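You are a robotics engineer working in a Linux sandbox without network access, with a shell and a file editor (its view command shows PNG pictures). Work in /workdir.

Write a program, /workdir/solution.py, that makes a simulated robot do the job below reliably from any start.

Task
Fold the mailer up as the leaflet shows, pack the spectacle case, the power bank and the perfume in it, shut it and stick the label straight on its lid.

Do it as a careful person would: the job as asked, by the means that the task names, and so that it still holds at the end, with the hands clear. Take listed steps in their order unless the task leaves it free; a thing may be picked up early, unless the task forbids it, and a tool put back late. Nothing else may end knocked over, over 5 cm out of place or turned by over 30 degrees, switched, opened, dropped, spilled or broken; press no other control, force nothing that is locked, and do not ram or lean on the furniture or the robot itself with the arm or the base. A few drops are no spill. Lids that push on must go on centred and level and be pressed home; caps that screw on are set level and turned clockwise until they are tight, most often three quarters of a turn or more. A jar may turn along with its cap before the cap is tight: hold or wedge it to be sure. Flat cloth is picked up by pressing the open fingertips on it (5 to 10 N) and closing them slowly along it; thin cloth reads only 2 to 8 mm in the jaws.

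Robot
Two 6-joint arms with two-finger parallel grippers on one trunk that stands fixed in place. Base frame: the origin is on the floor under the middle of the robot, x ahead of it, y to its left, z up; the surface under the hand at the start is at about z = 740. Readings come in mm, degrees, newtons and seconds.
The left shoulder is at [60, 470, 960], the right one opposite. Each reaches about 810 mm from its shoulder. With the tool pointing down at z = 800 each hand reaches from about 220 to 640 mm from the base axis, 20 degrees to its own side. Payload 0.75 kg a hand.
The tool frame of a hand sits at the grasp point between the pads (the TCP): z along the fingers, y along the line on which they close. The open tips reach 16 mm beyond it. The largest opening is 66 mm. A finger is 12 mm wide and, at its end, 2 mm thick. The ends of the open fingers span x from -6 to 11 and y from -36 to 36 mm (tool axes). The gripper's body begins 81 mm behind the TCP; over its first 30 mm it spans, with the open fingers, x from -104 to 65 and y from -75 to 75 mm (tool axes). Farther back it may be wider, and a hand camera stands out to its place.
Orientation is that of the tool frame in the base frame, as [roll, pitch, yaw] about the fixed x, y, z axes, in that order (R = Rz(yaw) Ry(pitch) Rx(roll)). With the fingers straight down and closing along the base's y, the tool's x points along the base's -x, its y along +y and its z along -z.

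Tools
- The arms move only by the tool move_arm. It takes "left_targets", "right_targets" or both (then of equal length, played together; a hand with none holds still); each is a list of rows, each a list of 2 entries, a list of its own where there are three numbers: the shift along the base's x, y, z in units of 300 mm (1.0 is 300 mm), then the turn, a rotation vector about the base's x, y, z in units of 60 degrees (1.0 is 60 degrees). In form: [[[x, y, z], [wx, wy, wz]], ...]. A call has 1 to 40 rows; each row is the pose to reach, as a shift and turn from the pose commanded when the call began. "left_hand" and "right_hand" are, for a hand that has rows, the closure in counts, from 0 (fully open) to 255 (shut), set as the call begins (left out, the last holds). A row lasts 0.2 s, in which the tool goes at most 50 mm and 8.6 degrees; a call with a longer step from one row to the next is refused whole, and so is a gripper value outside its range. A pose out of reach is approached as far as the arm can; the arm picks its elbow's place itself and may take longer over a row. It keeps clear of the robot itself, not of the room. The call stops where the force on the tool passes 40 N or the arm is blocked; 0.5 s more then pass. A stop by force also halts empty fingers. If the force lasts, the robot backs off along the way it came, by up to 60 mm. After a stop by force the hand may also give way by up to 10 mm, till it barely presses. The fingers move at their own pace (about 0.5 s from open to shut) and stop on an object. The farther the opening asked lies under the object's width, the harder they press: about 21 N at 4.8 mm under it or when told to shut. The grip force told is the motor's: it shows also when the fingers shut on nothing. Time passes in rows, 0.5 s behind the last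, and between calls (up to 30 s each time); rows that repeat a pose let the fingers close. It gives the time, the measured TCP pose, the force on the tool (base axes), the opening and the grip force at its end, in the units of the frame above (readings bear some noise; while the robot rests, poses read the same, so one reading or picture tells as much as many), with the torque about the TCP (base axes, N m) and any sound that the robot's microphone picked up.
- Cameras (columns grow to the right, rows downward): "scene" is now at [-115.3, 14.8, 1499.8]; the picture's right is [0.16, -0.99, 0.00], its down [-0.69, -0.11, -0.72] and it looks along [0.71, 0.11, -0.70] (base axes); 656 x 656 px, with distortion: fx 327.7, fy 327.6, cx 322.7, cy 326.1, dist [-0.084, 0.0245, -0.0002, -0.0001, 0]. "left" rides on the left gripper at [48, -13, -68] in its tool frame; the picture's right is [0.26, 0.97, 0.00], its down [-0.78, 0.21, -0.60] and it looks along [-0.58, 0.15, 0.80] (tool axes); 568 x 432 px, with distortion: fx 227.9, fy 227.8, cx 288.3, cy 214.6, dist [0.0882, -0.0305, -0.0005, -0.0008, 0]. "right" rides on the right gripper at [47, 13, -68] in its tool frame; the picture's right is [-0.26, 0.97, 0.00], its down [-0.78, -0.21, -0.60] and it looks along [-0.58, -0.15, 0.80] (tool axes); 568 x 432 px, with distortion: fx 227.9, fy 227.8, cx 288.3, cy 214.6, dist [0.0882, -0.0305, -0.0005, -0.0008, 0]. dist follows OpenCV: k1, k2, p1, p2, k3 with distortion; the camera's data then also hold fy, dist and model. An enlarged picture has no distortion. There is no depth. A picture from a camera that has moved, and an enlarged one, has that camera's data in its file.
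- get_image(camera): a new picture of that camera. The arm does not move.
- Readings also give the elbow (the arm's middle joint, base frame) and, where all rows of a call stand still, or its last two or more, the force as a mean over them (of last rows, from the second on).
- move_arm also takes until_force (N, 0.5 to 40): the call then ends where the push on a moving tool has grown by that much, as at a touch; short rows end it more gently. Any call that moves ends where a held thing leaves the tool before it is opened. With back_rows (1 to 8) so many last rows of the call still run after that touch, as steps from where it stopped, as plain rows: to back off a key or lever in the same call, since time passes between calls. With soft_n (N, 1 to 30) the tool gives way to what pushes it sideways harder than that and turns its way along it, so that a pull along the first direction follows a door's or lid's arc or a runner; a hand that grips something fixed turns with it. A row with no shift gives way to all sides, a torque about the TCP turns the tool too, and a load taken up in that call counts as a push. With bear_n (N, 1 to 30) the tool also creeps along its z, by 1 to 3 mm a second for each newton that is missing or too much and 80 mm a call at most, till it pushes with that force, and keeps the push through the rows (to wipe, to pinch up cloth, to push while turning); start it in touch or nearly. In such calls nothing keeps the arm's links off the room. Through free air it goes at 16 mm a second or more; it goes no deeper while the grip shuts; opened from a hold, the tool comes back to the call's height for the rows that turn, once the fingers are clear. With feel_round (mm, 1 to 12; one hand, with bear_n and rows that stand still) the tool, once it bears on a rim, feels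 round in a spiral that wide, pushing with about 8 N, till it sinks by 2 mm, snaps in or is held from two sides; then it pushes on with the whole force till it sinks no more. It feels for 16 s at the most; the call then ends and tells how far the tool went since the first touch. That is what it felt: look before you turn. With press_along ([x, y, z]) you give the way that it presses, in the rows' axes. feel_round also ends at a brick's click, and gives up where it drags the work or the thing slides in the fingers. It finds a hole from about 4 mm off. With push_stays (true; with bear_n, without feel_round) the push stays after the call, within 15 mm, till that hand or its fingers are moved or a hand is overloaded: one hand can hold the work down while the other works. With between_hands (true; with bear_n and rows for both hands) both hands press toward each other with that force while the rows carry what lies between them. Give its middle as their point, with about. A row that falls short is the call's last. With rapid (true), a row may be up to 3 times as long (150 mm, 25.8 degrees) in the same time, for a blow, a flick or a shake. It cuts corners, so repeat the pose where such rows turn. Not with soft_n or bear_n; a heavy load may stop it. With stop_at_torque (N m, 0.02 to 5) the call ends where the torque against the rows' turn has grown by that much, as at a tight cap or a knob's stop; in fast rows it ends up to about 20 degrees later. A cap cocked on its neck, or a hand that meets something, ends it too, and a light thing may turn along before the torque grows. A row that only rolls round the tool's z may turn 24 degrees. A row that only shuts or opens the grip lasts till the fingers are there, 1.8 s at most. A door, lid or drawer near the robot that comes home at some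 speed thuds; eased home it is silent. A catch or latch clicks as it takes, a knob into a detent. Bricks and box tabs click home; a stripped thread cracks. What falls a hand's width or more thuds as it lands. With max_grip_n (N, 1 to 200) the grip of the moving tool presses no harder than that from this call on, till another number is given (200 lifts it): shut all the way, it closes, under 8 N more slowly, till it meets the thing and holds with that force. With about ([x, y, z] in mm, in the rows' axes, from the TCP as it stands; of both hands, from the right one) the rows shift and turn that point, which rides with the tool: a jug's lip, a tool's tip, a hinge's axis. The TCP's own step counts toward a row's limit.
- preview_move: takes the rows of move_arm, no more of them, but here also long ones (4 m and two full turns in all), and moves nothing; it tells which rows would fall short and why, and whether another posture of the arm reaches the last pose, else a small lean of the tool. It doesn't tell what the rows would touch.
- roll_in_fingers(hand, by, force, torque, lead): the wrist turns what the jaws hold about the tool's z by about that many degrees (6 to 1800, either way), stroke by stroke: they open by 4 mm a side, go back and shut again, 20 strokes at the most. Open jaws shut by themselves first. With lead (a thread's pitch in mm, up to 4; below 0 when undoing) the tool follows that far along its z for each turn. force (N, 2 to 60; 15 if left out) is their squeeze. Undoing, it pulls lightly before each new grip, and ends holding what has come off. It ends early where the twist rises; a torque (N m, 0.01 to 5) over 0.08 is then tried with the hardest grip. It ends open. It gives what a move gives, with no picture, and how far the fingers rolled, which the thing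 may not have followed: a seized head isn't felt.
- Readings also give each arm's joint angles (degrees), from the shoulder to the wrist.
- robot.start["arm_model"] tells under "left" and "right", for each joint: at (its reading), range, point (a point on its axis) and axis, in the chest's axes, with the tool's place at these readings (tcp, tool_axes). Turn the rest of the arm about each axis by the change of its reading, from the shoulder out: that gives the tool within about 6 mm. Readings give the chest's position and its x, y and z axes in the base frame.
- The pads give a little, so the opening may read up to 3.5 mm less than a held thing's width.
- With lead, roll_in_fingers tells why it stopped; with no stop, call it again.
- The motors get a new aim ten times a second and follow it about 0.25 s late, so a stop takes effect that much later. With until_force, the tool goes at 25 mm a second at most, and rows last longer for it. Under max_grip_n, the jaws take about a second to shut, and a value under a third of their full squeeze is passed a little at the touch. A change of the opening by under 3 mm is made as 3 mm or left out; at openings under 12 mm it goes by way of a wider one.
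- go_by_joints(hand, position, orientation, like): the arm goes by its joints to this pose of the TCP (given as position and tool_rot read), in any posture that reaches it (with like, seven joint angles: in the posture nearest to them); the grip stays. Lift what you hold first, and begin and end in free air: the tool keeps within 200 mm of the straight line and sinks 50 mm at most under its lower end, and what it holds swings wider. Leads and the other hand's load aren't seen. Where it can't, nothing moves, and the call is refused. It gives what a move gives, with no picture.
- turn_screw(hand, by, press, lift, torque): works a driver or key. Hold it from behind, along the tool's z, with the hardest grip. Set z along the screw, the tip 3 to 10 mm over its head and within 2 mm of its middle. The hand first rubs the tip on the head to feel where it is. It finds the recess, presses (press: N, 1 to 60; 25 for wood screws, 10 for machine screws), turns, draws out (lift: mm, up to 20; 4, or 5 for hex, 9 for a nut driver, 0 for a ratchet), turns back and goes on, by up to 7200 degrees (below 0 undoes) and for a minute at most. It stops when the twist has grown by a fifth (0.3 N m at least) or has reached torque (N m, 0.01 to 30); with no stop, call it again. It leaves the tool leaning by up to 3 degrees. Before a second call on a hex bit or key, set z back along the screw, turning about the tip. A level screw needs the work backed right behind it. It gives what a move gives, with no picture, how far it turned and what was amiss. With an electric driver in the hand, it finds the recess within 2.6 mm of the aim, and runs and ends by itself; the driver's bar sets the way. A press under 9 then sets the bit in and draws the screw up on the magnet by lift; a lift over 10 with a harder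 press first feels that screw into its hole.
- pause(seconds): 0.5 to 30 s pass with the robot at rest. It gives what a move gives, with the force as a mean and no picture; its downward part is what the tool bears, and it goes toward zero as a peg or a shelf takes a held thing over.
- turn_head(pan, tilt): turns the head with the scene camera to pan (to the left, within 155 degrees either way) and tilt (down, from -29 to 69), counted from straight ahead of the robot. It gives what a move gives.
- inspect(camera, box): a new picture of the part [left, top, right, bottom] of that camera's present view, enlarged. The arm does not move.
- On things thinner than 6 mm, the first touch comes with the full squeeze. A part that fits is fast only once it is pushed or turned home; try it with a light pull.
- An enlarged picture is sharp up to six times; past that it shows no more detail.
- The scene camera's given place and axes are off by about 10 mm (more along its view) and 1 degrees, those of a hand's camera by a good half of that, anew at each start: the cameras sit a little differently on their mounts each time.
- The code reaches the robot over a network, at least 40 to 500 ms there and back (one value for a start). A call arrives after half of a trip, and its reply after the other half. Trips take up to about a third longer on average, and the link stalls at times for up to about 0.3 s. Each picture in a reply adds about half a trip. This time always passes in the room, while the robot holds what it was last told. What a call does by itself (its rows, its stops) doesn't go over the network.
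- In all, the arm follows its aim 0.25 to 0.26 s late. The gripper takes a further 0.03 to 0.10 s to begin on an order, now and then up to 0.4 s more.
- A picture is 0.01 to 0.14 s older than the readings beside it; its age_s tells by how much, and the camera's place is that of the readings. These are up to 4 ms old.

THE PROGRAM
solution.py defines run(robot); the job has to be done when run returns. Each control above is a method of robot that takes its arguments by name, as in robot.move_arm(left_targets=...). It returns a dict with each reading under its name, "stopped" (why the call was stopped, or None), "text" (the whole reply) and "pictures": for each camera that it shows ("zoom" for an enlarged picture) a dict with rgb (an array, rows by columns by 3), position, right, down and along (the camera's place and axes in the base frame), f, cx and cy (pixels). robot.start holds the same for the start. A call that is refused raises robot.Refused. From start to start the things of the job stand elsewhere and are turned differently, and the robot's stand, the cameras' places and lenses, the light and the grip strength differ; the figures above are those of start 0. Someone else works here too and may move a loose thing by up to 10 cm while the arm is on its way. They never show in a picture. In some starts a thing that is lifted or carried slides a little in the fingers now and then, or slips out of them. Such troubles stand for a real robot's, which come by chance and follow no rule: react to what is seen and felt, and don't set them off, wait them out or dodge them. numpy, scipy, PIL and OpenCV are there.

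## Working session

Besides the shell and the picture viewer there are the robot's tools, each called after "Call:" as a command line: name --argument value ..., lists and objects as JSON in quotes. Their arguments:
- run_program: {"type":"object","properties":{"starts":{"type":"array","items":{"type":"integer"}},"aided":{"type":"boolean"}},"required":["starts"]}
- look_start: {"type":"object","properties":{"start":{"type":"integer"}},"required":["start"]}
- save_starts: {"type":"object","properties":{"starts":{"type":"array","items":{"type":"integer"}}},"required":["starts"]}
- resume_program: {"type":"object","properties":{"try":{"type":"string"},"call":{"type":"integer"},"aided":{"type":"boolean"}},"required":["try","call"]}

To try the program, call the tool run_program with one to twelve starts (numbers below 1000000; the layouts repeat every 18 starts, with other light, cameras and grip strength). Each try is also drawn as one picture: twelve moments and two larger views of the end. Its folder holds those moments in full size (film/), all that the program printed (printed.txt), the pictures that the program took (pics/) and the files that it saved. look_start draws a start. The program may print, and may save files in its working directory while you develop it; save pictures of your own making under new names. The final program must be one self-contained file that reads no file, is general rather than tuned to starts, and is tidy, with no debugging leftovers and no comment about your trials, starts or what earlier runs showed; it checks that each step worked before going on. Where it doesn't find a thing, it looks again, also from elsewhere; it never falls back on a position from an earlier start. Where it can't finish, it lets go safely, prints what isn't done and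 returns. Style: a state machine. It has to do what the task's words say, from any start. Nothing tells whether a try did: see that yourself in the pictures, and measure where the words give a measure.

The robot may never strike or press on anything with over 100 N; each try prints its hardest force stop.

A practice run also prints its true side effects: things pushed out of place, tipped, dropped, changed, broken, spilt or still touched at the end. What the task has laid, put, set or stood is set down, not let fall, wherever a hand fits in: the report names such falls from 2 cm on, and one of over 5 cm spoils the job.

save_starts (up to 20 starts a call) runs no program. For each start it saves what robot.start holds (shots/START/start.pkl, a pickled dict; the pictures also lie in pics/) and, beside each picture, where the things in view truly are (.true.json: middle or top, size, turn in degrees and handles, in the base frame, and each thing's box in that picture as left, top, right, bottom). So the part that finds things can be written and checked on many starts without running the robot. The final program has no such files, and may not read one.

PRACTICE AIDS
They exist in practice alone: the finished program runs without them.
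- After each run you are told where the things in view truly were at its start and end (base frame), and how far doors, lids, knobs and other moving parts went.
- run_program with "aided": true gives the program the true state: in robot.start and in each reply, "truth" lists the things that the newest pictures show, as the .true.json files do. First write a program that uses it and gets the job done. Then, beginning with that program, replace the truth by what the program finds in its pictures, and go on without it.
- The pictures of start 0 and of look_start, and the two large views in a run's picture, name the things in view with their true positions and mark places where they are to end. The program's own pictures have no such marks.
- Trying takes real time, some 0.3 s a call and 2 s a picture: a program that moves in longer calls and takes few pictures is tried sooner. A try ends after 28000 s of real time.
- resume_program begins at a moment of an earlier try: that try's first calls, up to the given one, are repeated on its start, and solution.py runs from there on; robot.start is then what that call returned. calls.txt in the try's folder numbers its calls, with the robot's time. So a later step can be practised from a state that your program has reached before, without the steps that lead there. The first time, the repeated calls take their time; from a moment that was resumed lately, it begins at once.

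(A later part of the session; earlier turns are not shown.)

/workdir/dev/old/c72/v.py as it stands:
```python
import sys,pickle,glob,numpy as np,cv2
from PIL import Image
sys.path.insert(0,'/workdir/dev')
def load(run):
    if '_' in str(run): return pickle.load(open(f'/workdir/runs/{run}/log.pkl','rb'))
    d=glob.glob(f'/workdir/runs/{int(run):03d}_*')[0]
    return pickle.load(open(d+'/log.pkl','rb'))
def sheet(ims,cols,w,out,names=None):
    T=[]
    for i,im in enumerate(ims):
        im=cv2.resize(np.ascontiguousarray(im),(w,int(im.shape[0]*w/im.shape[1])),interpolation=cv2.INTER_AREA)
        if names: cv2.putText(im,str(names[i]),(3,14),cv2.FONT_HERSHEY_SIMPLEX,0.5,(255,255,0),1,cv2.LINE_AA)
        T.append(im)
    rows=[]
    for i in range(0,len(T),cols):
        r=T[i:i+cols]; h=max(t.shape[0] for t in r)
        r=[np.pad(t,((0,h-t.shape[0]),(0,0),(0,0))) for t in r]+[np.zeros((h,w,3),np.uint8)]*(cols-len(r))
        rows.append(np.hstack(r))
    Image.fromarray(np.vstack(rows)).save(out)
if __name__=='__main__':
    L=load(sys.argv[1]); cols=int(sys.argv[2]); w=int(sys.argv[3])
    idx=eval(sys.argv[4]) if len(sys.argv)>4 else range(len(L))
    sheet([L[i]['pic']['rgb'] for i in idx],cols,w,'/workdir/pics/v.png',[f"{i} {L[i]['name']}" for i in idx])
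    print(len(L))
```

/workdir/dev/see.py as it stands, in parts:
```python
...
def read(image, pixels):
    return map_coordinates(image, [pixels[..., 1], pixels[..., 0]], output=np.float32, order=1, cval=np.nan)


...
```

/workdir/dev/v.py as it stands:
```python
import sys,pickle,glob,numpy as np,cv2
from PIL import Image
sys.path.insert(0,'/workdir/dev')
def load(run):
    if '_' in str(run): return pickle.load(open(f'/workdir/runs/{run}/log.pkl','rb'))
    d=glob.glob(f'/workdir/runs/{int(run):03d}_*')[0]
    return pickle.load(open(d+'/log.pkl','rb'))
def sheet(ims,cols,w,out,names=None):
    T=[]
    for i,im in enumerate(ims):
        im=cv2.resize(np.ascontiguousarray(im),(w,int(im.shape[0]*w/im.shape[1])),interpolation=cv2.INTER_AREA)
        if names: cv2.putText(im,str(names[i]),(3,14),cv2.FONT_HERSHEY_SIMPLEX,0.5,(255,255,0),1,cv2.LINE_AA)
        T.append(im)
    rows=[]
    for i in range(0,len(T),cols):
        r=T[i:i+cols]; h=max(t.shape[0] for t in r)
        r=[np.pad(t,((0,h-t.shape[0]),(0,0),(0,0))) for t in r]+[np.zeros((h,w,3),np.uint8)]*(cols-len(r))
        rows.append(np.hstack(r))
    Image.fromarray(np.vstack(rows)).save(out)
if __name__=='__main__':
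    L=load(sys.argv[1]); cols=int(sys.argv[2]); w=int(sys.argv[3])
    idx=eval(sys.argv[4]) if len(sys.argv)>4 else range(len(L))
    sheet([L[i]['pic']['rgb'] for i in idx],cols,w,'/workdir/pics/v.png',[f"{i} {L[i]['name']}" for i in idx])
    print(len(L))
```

View /workdir/pics/v.png

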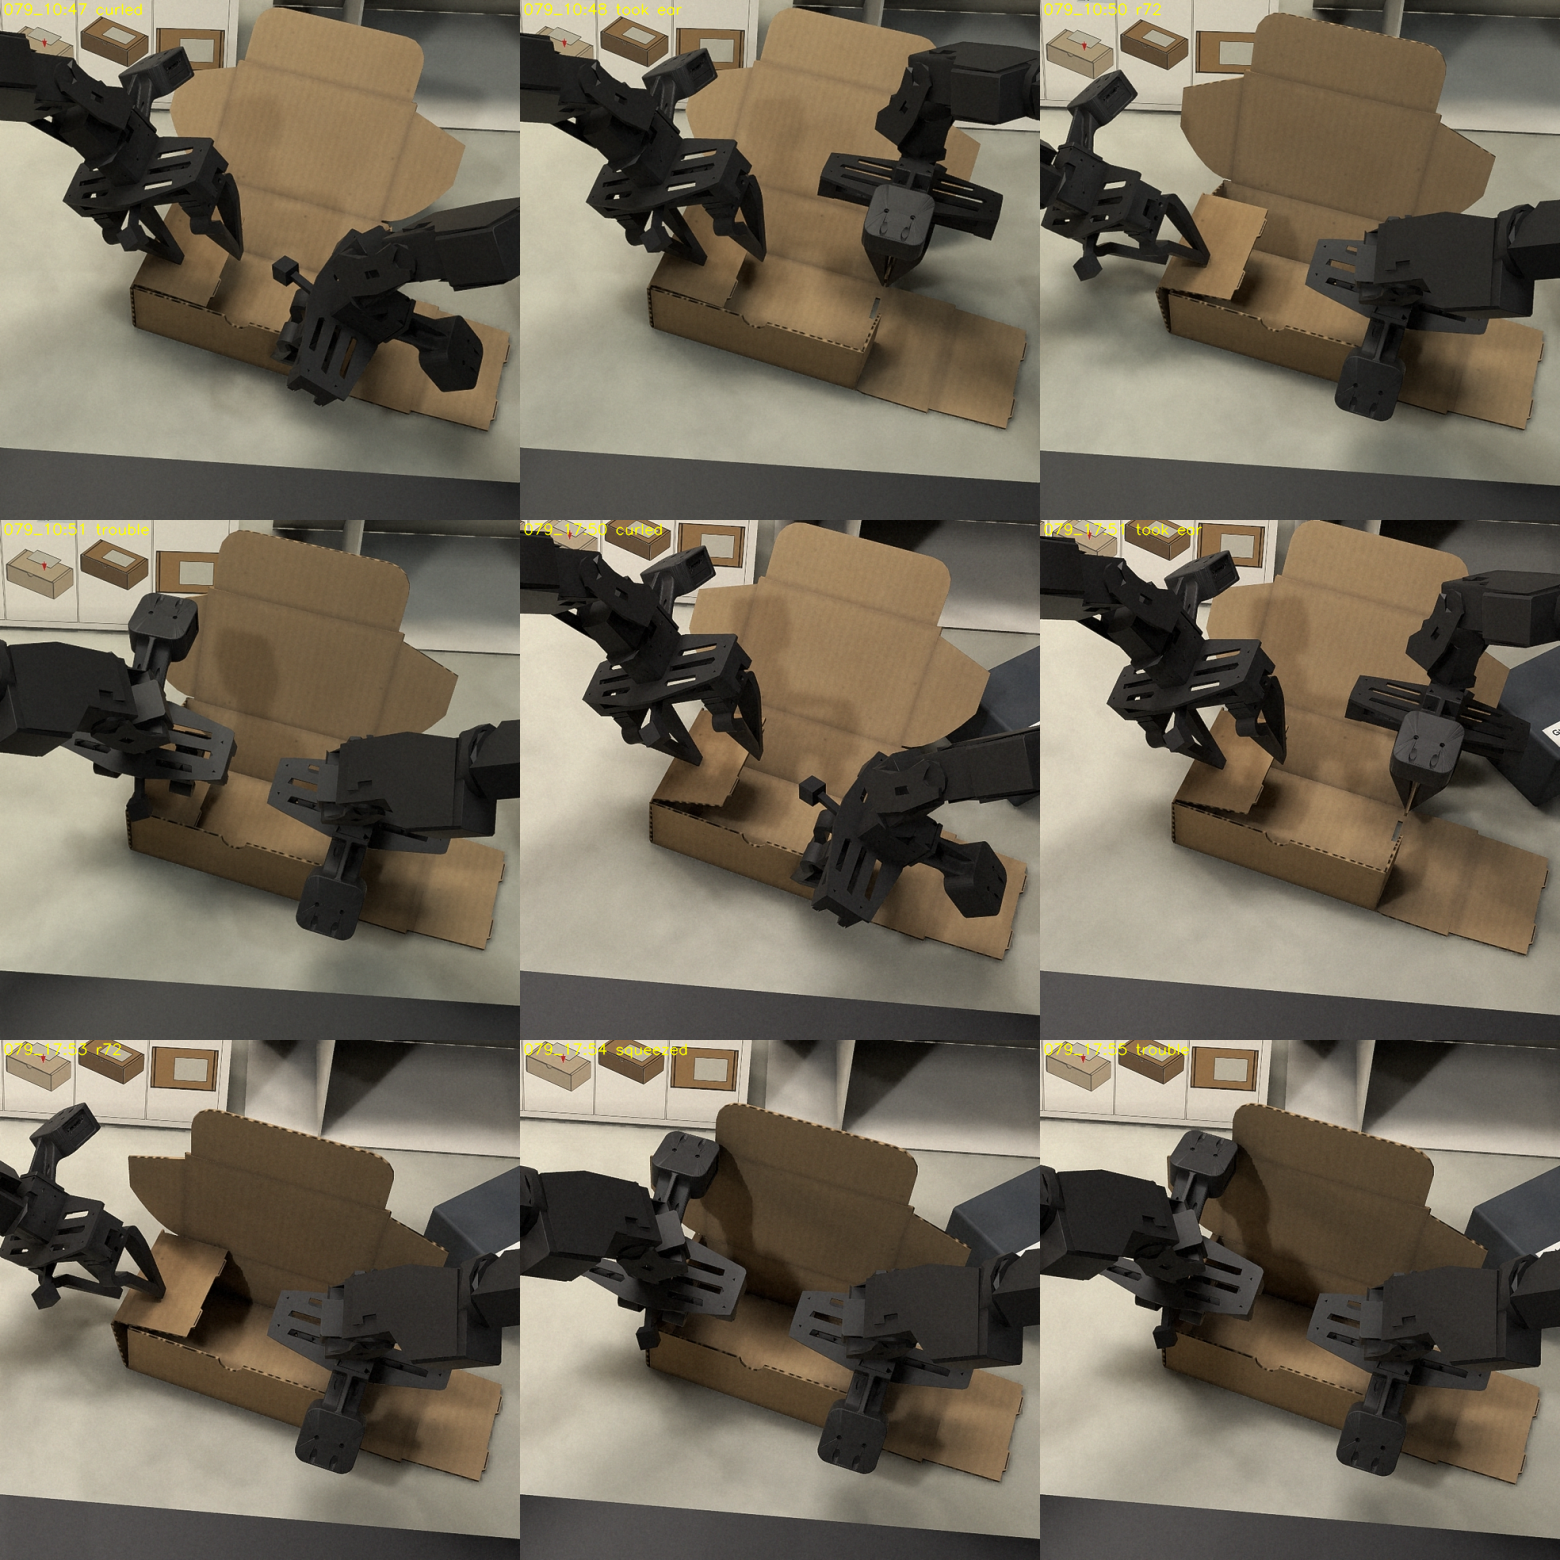

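```bash
cd /workdir/runs && for d in 07[5-9]_start*; do echo "== $d $(grep -c TROUBLE $d/out.txt)"; awk '/raise the left flap/{f=1} /raise the right flap/{f=0} f' $d/out.txt | grep -E "drawn|curled|r72|squeezed" | head -5 | sed 's/[a-z]*=[-0-9]*? //g' | cut -c1-170; done
```

```text
== 075_start5 0
== 076_start1 2
== 076_start10 2
   curled 42 l [-8.4 61.4 64.4] F [-3.8  4.1  5.5] g 65.9 bw=31 fw=90 lbe=95 lfe=90 liw=14 low=90 lwt=85 rfe=88 row=1 [375. -11. -16.] t 0
== 076_start2 0
   curled 46 l [-7.4 64.3 68.8] F [-4.2  5.   6.3] g 65.8 bw=35 fw=89 lbe=95 lfe=90 liw=38 low=90 lwt=60 rfe=86 row=1 [392. -10. -15.] t 0
   drawn r [30.9 94.3 26.7] F [ 2.9 -3.6  7.5] g 1.8
   drawn r [23.  95.3 11.2] F [ 2.2 -5.  17.5] g 1.8
   r72 48 l [-12.3  82.9  71.3] F [ 1.4 -0.3  2.8] g 66.1 lbe=87 lfe=88 liw=33 llw=8 low=69 lwt=77 rbe=88 rfe=86 [393.  -7. -16.] t 0
   squeezed 49 l [-7.5 96.2 28.6] F [ 2.3 -1.9 -1.1] g 8.4 fw=89 lbe=90 lfe=90 liw=108 low=90 lwt=72 rbe=88 rfe=86 [395.  -8. -17.] t 0
== 076_start4 2
== 076_start6 2
== 076_start9 3
   curled 45 l [-8.3 61.9 64. ] F [-3.7  3.2  3.6] g 65.9 bw=30 fw=90 lbe=90 lfe=90 liw=12 low=90 lwt=85 rfe=88 row=1 [388. -31. -16.] t 0
   drawn r [30.7 96.3 25. ] F [ 0.8 -2.4  7.9] g 1.8
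   drawn r [23.5 96.3 12.9] F [ 1.6 -2.6 22. ] g 1.8
   r72 47 l [-14.3  78.2  72.2] F [ 1.5 -1.7  3.9] g 65.9 lbe=86 lfe=88 liw=9 llw=9 low=72 lwt=91 rbe=89 rfe=88 [385. -25. -16.] t 0
   squeezed 48 l [-7.7 96.1 22.8] F [ 5.  -4.1 -3.7] g 8.3 bw=83 fw=89 lbe=90 lfe=90 liw=111 low=90 lwt=69 rbe=90 rfe=88 [385. -26. -16.] t 0
== 077_start1 2
== 077_start10 2
== 077_start11 2
   curled 48 l [-7.1 58.5 66.2] F [-1.7  2.   4.8] g 65.6 bw=34 fw=90 lbe=95 lfe=94 liw=45 low=90 lwt=60 rfe=87 row=1 [388.  -8. -16.] t 0
   drawn r [32.  95.  28.4] F [ 2.9 -4.5  6.5] g 2.0
   drawn r [23.2 96.1 12.9] F [ 2.  -2.8 19.5] g 2.0
   r72 50 l [-14.8  76.7  70.6] F [ 0.2 -0.5  3.6] g 66.0 lbe=88 lfe=88 liw=41 llw=5 low=72 lwt=72 rbe=88 rfe=87 [389.  -6. -16.] t 0
   squeezed 51 l [-8.8 87.7 28.8] F [ 2.5 -2.5  0.5] g 19.6 fw=89 lbe=90 lfe=90 liw=79 low=89 lwt=86 rbe=88 rfe=87 [390.  -7. -17.] t 0
== 077_start4 2
== 077_start6 2
   curled 45 l [-8.7 61.4 67.1] F [-4.9  4.9  6.9] g 65.6 bw=35 fw=90 lbe=95 lfe=90 liw=38 low=90 lwt=60 rfe=88 row=1 [394. -12. -16.] t 0
   drawn r [32.8 96.2 28.2] F [ 2.2 -2.8  7.4] g 1.9
   drawn r [24.1 96.6 13.2] F [ 1.2 -0.8 19.7] g 2.0
   r72 47 l [-13.5  80.5  70.8] F [ 0.9 -1.4  2.7] g 66.0 lbe=88 lfe=88 liw=34 llw=6 low=67 lwt=76 rbe=89 rfe=88 [393. -10. -15.] t 0
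   squeezed 48 l [-7.7 89.  29.5] F [ 1.3 -2.6 -0.8] g 18.6 fw=90 lbe=90 lfe=90 liw=77 low=89 lwt=88 rbe=89 rfe=88 [394. -10. -16.] t 0
== 077_start9 2
== 078_start1 0
   curled 48 l [-8.1 61.9 67.9] F [-5.1  4.2  6.2] g 65.6 bw=35 fw=90 lbe=95 lfe=90 liw=38 low=90 lwt=60 rfe=86 row=1 [385.   2. -15.] t 0
   drawn r [31.7 94.9 27.3] F [ 1.1 -3.   9.1] g 1.9
   drawn r [22.5 96.3 11. ] F [ 1.9 -1.3 21. ] g 2.2
   r72 50 l [-11.   83.5  71.8] F [ 1.4 -0.3  4.6] g 65.9 lbe=88 lfe=89 liw=34 llw=2 low=66 lwt=76 rbe=86 rfe=86 [386.   2. -16.] t 0
   squeezed 51 l [-7.3 90.  29.3] F [ 0.3 -1.2 -0.5] g 17.6 fw=90 lbe=90 lfe=90 liw=85 low=89 lwt=82 rbe=86 rfe=86 [387.   1. -17.] t 0
== 078_start10 2
   curled 44 l [-8.1 61.  66.1] F [-3.4  2.1  7.1] g 65.6 bw=34 fw=90 lbe=95 lfe=91 liw=39 low=90 lwt=63 rfe=88 row=1 [380. -13. -16.] t 0
   drawn r [30.5 96.1 26.4] F [ 2.5 -3.3  4.8] g 1.9
   drawn r [23.6 96.7 14.2] F [ 1.3 -2.  20.8] g 1.9
   r72 46 l [-11.9  81.4  70.6] F [ 2.1 -0.5  4. ] g 65.9 lbe=86 lfe=88 liw=33 llw=10 low=70 lwt=77 rbe=90 rfe=88 [378.  -9. -16.] t 0
   squeezed 47 l [-6.3 95.3 27.6] F [ 1.4 -0.5  2.3] g 8.3 bw=85 lbe=90 lfe=90 liw=110 low=90 lwt=70 rbe=90 rfe=88 [379. -11. -17.] t 0
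== 078_start12 2
== 078_start13 2
   curled 47 l [-7.8 62.1 66.7] F [-3.   2.   4.8] g 65.7 fw=90 lbe=95 lfe=90 liw=40 low=90 lwt=60 rbe=87 rfe=87 row=1 [393. -27. -17.] t 0
   drawn r [32.1 95.7 28.6] F [ 1.9 -3.1  9. ] g 2.0
   drawn r [22.7 95.5 13.4] F [-0.1 -1.7 21.3] g 2.0
   r72 49 l [-14.   79.3  69.4] F [ 1.6 -0.5  2.9] g 66.0 lbe=88 lfe=88 liw=36 llw=7 low=70 lwt=75 rbe=89 rfe=87 [391. -25. -17.] t 0
   squeezed 50 l [-7.  90.3 27.6] F [ 1.4 -2.3  1.3] g 15.8 fw=90 lbe=90 lfe=90 liw=93 low=89 lwt=77 rbe=89 rfe=87 [392. -26. -18.] t 0
== 078_start14 0
   curled 49 l [-6.7 60.5 66.9] F [-1.3  1.6  5.1] g 65.2 bw=34 fw=90 lbe=95 lfe=91 liw=42 low=90 lwt=60 rfe=86 row=1 [387. -12. -16.] t 0
   drawn r [33.  95.5 28.7] F [ 2.4 -2.3 11.3] g 1.7
   drawn r [24.8 95.5 14.5] F [ 0.   0.1 24.3] g 2.0
   r72 51 l [-12.7  80.4  70.2] F [ 1.1 -1.1  3.6] g 66.1 lbe=88 lfe=88 liw=37 llw=7 low=69 lwt=75 rbe=89 rfe=86 [388. -11. -16.] t 0
   squeezed 52 l [-9.  92.5 25. ] F [ 4.1 -4.4 -2.5] g 8.1 bw=89 lbe=90 lfe=90 liw=110 low=90 lwt=71 rbe=89 rfe=86 [388. -11. -16.] t 0
== 078_start15 1
   curled 53 l [-5.4 60.4 66.8] F [-2.3  2.   5.2] g 65.6 bw=35 fw=90 lbe=95 lfe=91 liw=44 low=90 lwt=59 rfe=89 row=1 [392. -35. -16.] t 0
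   drawn r [33.1 95.4 28.3] F [ 2.  -2.2 10.1] g 1.8
   drawn r [24.1 95.8 12.9] F [ 0.7 -1.5 20.9] g 2.0
   r72 55 l [-14.2  80.1  70.3] F [ 1.4 -2.3  3.9] g 66.0 lbe=88 lfe=88 liw=41 llw=6 low=71 lwt=72 rbe=88 rfe=89 [392. -33. -16.] t 0
   squeezed 56 l [-8.7 95.2 25.3] F [ 2.3 -1.6 -1.5] g 8.4 fw=89 lbe=90 lfe=90 liw=110 low=90 lwt=70 rbe=88 rfe=89 [394. -34. -16.] t 0
== 078_start4 2
== 078_start9 2
   curled 49 l [-7.7 60.3 65.6] F [-3.2  2.4  3.7] g 65.9 bw=30 fw=91 lbe=90 lfe=90 liw=13 low=90 lwt=80 rfe=88 row=1 [380. -33. -16.] t 0
== 079_start10 2
   curled 47 l [-8.4 63.2 66.9] F [-5.6  5.   7.9] g 65.9 fw=90 lbe=96 lfe=90 liw=26 low=90 lwt=71 rbe=84 rfe=86 row=1 [381. -13. -16.] t 0
   drawn r [30.9 96.2 26.9] F [ 3.3 -4.5  6.9] g 1.9
   drawn r [30.1 95.9 23.3] F [ 1.1  2.8 32.5] g 1.9
   r72 50 l [-14.9  72.5  76.2] F [ 2.2 -4.6  6.7] g 65.9 bw=63 lbe=86 lfe=89 liw=38 low=83 lwt=55 rbe=91 rfe=85 [380.  -8. -15.] t 0
== 079_start12 0
   curled 53 l [-5.4 60.1 63.2] F [-1.9  1.6  5.4] g 65.5 bw=34 fw=90 lbe=95 lfe=93 liw=49 low=90 lwt=61 rfe=87 row=1 [387.  -8. -15.] t 0
   drawn r [32.  95.5 28.3] F [ 3.  -2.7  8.7] g 1.8
   drawn r [23.3 96.8 13.5] F [ 1.1 -1.7 19.7] g 2.0
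   r72 56 l [-11.8  77.8  69.3] F [ 2.  -2.6  4.8] g 66.0 lbe=87 lfe=88 liw=47 llw=7 low=75 lwt=67 rbe=88 rfe=87 [388.  -5. -15.] t 0
   squeezed 57 l [-5.3 94.4 19.8] F [ 3.3 -2.9 -2.2] g 8.2 fw=90 lbe=90 lfe=90 liw=111 low=90 lwt=69 rbe=88 [389.  -7. -16.] t 0
== 079_start13 1
   curled 45 l [-7.6 60.2 66.8] F [-4.2  3.6  4.5] g 65.7 bw=34 fw=90 lbe=95 lfe=92 liw=37 low=90 lwt=62 rfe=89 row=1 [388. -30. -16.] t 0
   drawn r [30.7 98.4 25.5] F [ 2.9 -1.8  6.1] g 2.0
   drawn r [22.8 98.4 13.8] F [ 1.1 -1.6 22.9] g 2.0
   r72 48 l [-12.8  78.4  71.4] F [ 3.4 -2.2  3.9] g 66.0 lbe=86 lfe=88 liw=32 llw=9 low=66 lwt=78 rbe=90 rfe=89 [381. -30. -16.] t 0
   squeezed 49 l [-8.3 91.6 26.6] F [ 1.2 -1.3 -2.3] g 8.2 bw=85 lbe=90 lfe=90 liw=110 low=90 lwt=70 rbe=90 rfe=89 [382. -31. -16.] t 0
== 079_start17 2
   curled 50 l [-1.4 68.1 79. ] F [-11.1  12.5  20.9] g 65.5 bw=45 fw=90 lbe=109 lfe=121 liw=13 low=91 lwt=58 rbe=83 [390. -33. -18.] t 0
   drawn r [31.4 95.7 26.6] F [ 2.6 -3.   7.2] g 1.7
   drawn r [25.4 95.6 16.2] F [ 0.2  3.  26.2] g 2.0
   r72 53 l [-12.   78.3  74.7] F [ 1.8 -2.8  5.4] g 66.1 bw=92 lbe=92 lfe=89 liw=10 llw=-1 low=79 lwt=86 rbe=89 rfe=87 [389. -34. -17.] t 0
   squeezed 54 l [-4.6 93.6 31.4] F [ 5.1 -4.3 -4.6] g 8.1 bw=91 lbe=90 lfe=90 liw=112 llw=4 low=90 lwt=68 rbe=88 [390. -36. -17.] t 0
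== 079_start4 0
   curled 49 l [-5.8 62.  68.2] F [-3.7  3.8  6.8] g 65.6 bw=35 fw=90 lbe=95 lfe=91 liw=43 low=90 lwt=59 rfe=87 row=1 [389.  -7. -15.] t 0
   drawn r [32.2 94.2 28.8] F [ 2.9 -4.1  7.3] g 1.8
   drawn r [22.4 95.5 12. ] F [ 2.8 -5.8 15.1] g 2.0
   r72 52 l [-10.6  82.5  71. ] F [ 1.4 -1.6  4.2] g 66.0 lbe=87 lfe=88 liw=39 llw=6 low=66 lwt=74 rbe=86 rfe=87 [391.  -6. -16.] t 0
   squeezed 53 l [-7.  91.5 29. ] F [ 0.5 -1.   0.6] g 13.2 fw=90 lbe=90 lfe=90 liw=110 low=90 lwt=70 rbe=86 rfe=87 [392.  -7. -17.] t 0
== 079_start9 0
   curled 49 l [-7.7 60.7 66.4] F [-4.3  4.3  5.6] g 65.9 bw=35 fw=90 lbe=95 lfe=91 liw=36 low=90 lwt=61 rfe=88 row=1 [382. -30. -16.] t 0
   drawn r [33.7 96.9 29.2] F [ 2.1 -1.1 10.4] g 1.8
   drawn r [22.7 96.1 13.8] F [ 1.1  0.9 20.4] g 1.8
   r72 52 l [-12.9  80.5  69.1] F [ 1.1 -1.4  3.2] g 65.9 lbe=88 lfe=88 liw=32 llw=6 low=65 lwt=80 rbe=89 rfe=88 [381. -25. -16.] t 0
   squeezed 53 l [-5.5 94.9 26.8] F [ 1.  -1.2 -0.9] g 8.6 bw=89 lbe=90 lfe=90 liw=103 llw=6 low=90 lwt=77 rbe=89 rfe=88 [382. -26. -16.] t 0
```

```bash
cd /workdir/dev && cat dbg.py dev_st.py main.py cfg0.py b.sh; cat model.py
```

```text
# ---- development only
import pickle, base64, zlib, time
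np.set_printoptions(precision=1,suppress=True,linewidth=200)
_out=open('out.txt','w'); LOG=[]; TRUTH={}; CALLS=[0]; NOW=[0]; JOB=[None]; RESUME=None
def say(*a): print(*[round(float(x),1) if isinstance(x,(float,np.floating)) else x for x in a],file=_out,flush=True)
def note(r):
    NOW[0]=r.get('t',NOW[0])
    for x in (r.get('truth') or []): TRUTH[x['name']]=dict(x,t=NOW[0])
class Spy:
    def __init__(s,robot): s._r=robot; s.start=robot.start; s.Refused=robot.Refused
    def __getattr__(s,name):
        f=getattr(s._r,name)
        def g(**k):
            CALLS[0]+=1
            r=f(**k); note(r)
            if r.get('stopped') and 'as much as was asked' not in r['stopped']: say('   STOP',CALLS[0],r['stopped'][:160])
            if name=='move_arm':
                for line in r['text'].split('\n'):
                    if any(w in line for w in ('sound','click','short','thud','left the tool','itself')): say('   TEXT',CALLS[0],line[:200])
            return r
        return g
_look=Rig.look
def _logged(rig,camera,at=None,half=None,name=None):
    v=_look(rig,camera,at,half); j=JOB[0]
    LOG.append(dict(name=name or getattr(j,'state',''),cam=camera,call=CALLS[0],pic=dict(rgb=v.rgb,f=v.focal[0],fy=v.focal[1],cx=v.centre[0],cy=v.centre[1],dist=v.dist,position=v.pose[0],right=v.pose[1][:,0],down=v.pose[1][:,1],along=v.pose[1][:,2]),
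       told=v.told,mount=getattr(v,'mount',None),truth=dict(TRUTH),now=NOW[0],q={h:a.q for h,a in rig.arms.items()},pose={h:a.pose() for h,a in rig.arms.items()},gap={h:a.gap for h,a in rig.arms.items()},errors={h:a.errors.copy() for h,a in rig.arms.items()},
       box=None if j is None or j.box is None else (*j.box.origin[:2],j.box.angle)))
    return v
Rig.look=_logged
def snap(name,X=0,Y=0,Z=40,half=190):
    j=JOB[0]; return j.rig.look('scene',j.box.at(X,Y,Z),half,name=str(name))
def save(): pickle.dump(LOG,open('log.pkl','wb'))
def angles(only=None):
    ab=lambda n:''.join(w[0] for w in n.split()[1:])+('' if n!='mailer lid' else 'id')
    return ' '.join(f"{ab(n)}={t['now']:.0f}{'' if t['t']==NOW[0] else '?'}" for n,t in sorted(TRUTH.items()) if 'now' in t and (ab(n) in only.split() if only else abs(t['now'])>0.6))
def true_mailer():
    m=TRUTH['mailer']; return vec(m['centre'][0],m['centre'][1],m['yaw']+90)
def plain(x):
    if isinstance(x,View): return ('View',dict(x.__dict__,rgb=np.zeros(x.rgb.shape,np.uint8),light=None,brown=None,smooth=None))
    if type(x).__module__==Place.__module__ and hasattr(x,'__dict__'): return (type(x).__name__,{k:plain(v) for k,v in x.__dict__.items() if k not in('robot','reply')})
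    if isinstance(x,dict): return {k:plain(v) for k,v in x.items()}
    if isinstance(x,list): return [plain(v) for v in x]
    return x
def unplain(x):
    if isinstance(x,tuple) and len(x)==2 and isinstance(x[0],str) and isinstance(x[1],dict):
        o=object.__new__(globals()[x[0]]); o.__dict__.update({k:unplain(v) for k,v in x[1].items()}); return o
    if isinstance(x,dict): return {k:unplain(v) for k,v in x.items()}
    if isinstance(x,list): return [unplain(v) for v in x]
    return x
def checkpoint(name):
    j=JOB[0]; j.rig.take(j.robot.pause(seconds=0.5))
    d=plain({k:v for k,v in j.__dict__.items() if k not in('robot','arms','left','right','hands')})
    open(f'ck_{name}.txt','w').write(f"{CALLS[0]} "+base64.b64encode(zlib.compress(pickle.dumps((d,TRUTH)))).decode()); say('## checkpoint',name,CALLS[0],NOW[0])
def restore(j):
    if not RESUME: return False
    n,b=RESUME.split(); CALLS[0]=int(n); d,T=pickle.loads(zlib.decompress(base64.b64decode(b))); TRUTH.update(T); d=unplain(d)
    rig=d.pop('rig')
    for h in HANDS: j.arms[h].__dict__.update(rig.arms[h].__dict__)
    j.rig.__dict__.update({k:v for k,v in rig.__dict__.items() if k!='arms'}); j.__dict__.update(d)
    return True
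def guarded(f):
    def run(robot):
        note(robot.start); t=time.time()
        try: f(Spy(robot))
        except Trouble as e: say('TROUBLE',e)
        except Exception:
            import traceback; say(traceback.format_exc()); print('EXC',traceback.format_exc()[-300:])
        save(); say('real',round(time.time()-t),'robot',NOW[0],'calls',CALLS[0])
    return run
def st(tag,h,off=TIP,names=None,at=(20,0,50,230)):
    j=JOB[0]; snap(tag,*at); say(tag,h.name[0],h.where(off),'F',h.mirror*(j.box.R.T@h.arm.force),'g',h.arm.gap,angles(names),true_mailer(),'t',TRUTH['mailer']['tilt'])
def cam(tag,h,off=TIP,box=(150,60,450,290),names=None):
    j=JOB[0]; r=j.robot.inspect(camera=h.name,box=list(box)); LOG.append(dict(name=str(tag),pic=r['pictures']['zoom']))
def true_place():
    T=TRUTH; m=T['mailer']; c=np.array(m['centre'][:2]); a=m['yaw']+90; d=[]
    for n,(X,Y) in {'mailer left outer wall':(0,98),'mailer right outer wall':(0,-98),'mailer front wall':(-59,0),'mailer back wall':(59,0)}.items():
        if n in T and T[n]['t']==m['t']: p=np.array(T[n]['pivot'][:2])-c; d.append(wrap(np.degrees(np.arctan2(p[1],p[0])-np.arctan2(Y,X))-a))
    return vec(*c,a+np.clip(np.mean(d),-.5,.5) if d else a)
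def truth_box(j):
    snap('truth',20,0,40,260); t=true_place()
    if not hasattr(j,'bias'): j.bias=vec(*j.box.origin[:2],j.box.angle)-t
    j.box=Place(*(t+j.bias)); say('box',t+j.bias,angles())
def now(name,default=0): return TRUTH['mailer '+name]['now']
SKIP=set()
def _mark(j,tag,h,off=TIP,**k):
    if tag not in SKIP or k: st(tag,h,off)
    for n,t in TRUTH.items():
        ab=''.join(w[0] for w in n.split()[1:])+('' if n!='mailer lid' else 'id')
        if ab in k and t['t']==NOW[0] and abs(t['now']-k[ab])>28: raise Trouble(f'{n} is {t["now"]}')
Folder.mark=_mark
TN={'front':'front wall','back':'back wall','lid':'lid','tuck':'tuck flap'}
for _s in HANDS: TN.update({f'{_s} front ear':f'{_s} front ear',f'{_s} back ear':f'{_s} back ear',f'{_s} outer':f'{_s} outer wall',f'{_s} top':f'{_s} wall top',f'{_s} inner':f'{_s} inner wall',f'{_s} wing':f'{_s} lid wing'})
def tru(n): t=TRUTH.get('mailer '+TN[n]); return '-' if not t else f"{t['now']:.0f}{'' if t['t']==NOW[0] else '?'}"
def _seen(j,sh,names,mis):
    LOG[-1].update(name='see '+j.state[-12:],shape=(vec(*sh.place.origin[:2],sh.place.angle),dict(sh.angles)),names=names)
    p=vec(*sh.place.origin[:2],sh.place.angle)
    say('   see',len(LOG)-1,p,p-true_place() if 'mailer' in TRUTH else '',f'{mis:.3f}',' '.join(f"{n}={sh.angles[n]:.0f}/{tru(n)}" for n in names),'tilt',TRUTH['mailer']['tilt'] if 'mailer' in TRUTH else '')
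def _enter(j,state):
    j.state=state; n=j.entered=getattr(j,'entered',-1)+1
    if state==STOP_AT: raise SystemExit
    if j.box is not None and not j.__dict__.pop('fresh',0): checkpoint(str(n))
    say('##',n,state,NOW[0],angles()); save()
def _mark2(j,tag,h,off=TIP,**k):
    if 'mailer' not in TRUTH or j.box is None: return
    if 'label' in j.state:
        a=h.arm; j.rig.look('scene',a.point()*[1,1,0]+vec(0,40*(a.point()[1]>-150),820),100,name=tag); t=TRUTH['label']; say('  ',tag,'tip',a.point(),'F',a.force,'g',a.gap,'lab',vec(*t['centre']),t['yaw'],t['tilt'])
    elif tag in SKIP: say('  ',tag,h.name[0],h.where(off),'F',h.mirror*(j.box.R.T@h.arm.force),'g',h.arm.gap)
    else: snap(tag,20,0,50,230); say('  ',tag,len(LOG)-1,h.name[0],h.where(off),'F',h.mirror*(j.box.R.T@h.arm.force),'g',h.arm.gap,angles(),true_mailer(),'t',TRUTH['mailer']['tilt'])
Job.seen=_seen; Job.enter=_enter; Job.mark=_mark2
@guarded
def run(robot):
    j=JOB[0]=Job(robot); state='find the mailer'
    if restore(j): state=globals().get('FROM') or j.state; j.fresh=1; j.entered-=1
    try: j.run(state)
    except SystemExit: pass
    say('END',j.state,angles())
STOP_AT=None; TRIES=2
SKIP={'led','lid','pressed','lean9','lean12','lean0','lean-9','behind','held','turned','above','under','r97','r80','r112','r84','gripped','down','roll','drawn','pinched'}
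#!/bin/bash
# b.sh [RUN ckname startN]
cd /workdir/dev; CK="$*" ./mk.sh core.py see.py model.py goods.py shape.py hand.py job0.py fold.py pack.py shut.py label.py job.py dbg.py dev_st.py cfg.py main.py


# ---------------------------------------------------------------- the mailer's panels

# Each panel of the left half: its parent, the flat way from its crease outward, the crease's distance that way, and its
# flat outline. Panels whose outline begins on the middle line span both halves.
PANELS = {
    "base": (None, (0, 0), 0, [(-59, 0), (-59, 98), (59, 98), (59, 0)]),
    "front": ("base", (-1, 0), 59, [(-121.5, 0), (-121.5, 95), (-59, 95), (-59, 0)]),
    "back": ("base", (1, 0), 59, [(59, 0), (59, 95), (122, 95), (122, 0)]),
    "lid": ("back", (1, 0), 122, [(122, 0), (122, 86.5), (238.5, 86.5), (238.5, 0)]),
    "tuck": ("lid", (1, 0), 238.5, [(238.5, 0), (238.5, 82), (274, 82), (288, 76), (295, 61), (295, 0)]),
    "front ear": ("front", (0, 1), 95, [(-119.6, 95), (-118, 124), (-104, 148), (-66.5, 148), (-62.3, 144), (-62.3, 95)]),
    "back ear": ("back", (0, 1), 95, [(62.3, 95), (62.3, 144), (66.5, 148), (104, 148), (118, 124), (119.6, 95)]),
    "outer": ("base", (0, 1), 98, [(-60.3, 98), (-60.3, 161), (60.3, 161), (60.3, 98)]),
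    "top": ("outer", (0, 1), 161, [(-56, 161), (-56, 168), (56, 168), (56, 161)]),
    "inner": ("top", (0, 1), 168, [(-56, 168), (-53, 226), (53, 226), (56, 168)]),
    "wing": ("lid", (0, 1), 86.5, [(126, 86.5), (128, 99), (137, 112.7), (161, 132), (174.5, 140), (211.5, 140), (231, 87.5)]),
}
MIRROR = {"left": vec(1, 1, 1), "right": vec(1, -1, 1)}


def folded(panel, angles, points):
    """Where flat points (x, y, z) of a panel of the left half lie with the creases at these angles."""
    points = np.asarray(points, float)
    while panel != "base":
        parent, (x, y), distance, _ = PANELS[panel]
        crease = vec(x * distance, y * distance, CARD / 2)
        points = crease + (points - crease) @ rot(vec(y, -x, 0) * angles.get(panel, 0.0)).T
        panel = parent
    return points
```

```bash
cd /workdir/dev && python3 - <<'E'
exec(open('v.py').read().split("if __name__")[0])
A=load('079_start10'); B=load('078_start10')
ims=[];n=[]
for L,i,t in ((A,49,'A49'),(A,50,'A50'),(A,51,'A51'),(A,52,'A52'),(B,45,'B45'),(B,46,'B46')):
    im=L[i]['pic']['rgb']; h,w=im.shape[:2]; im=im[int(h*.15):int(h*.9),int(w*.1):int(w*.85)]
    ims.append((255*(im/255.)**0.7).astype(np.uint8)); n.append(t+L[i]['name'])
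sheet(ims,3,640,'/workdir/pics/v.png',n)
E
```

```text
(no output)
```

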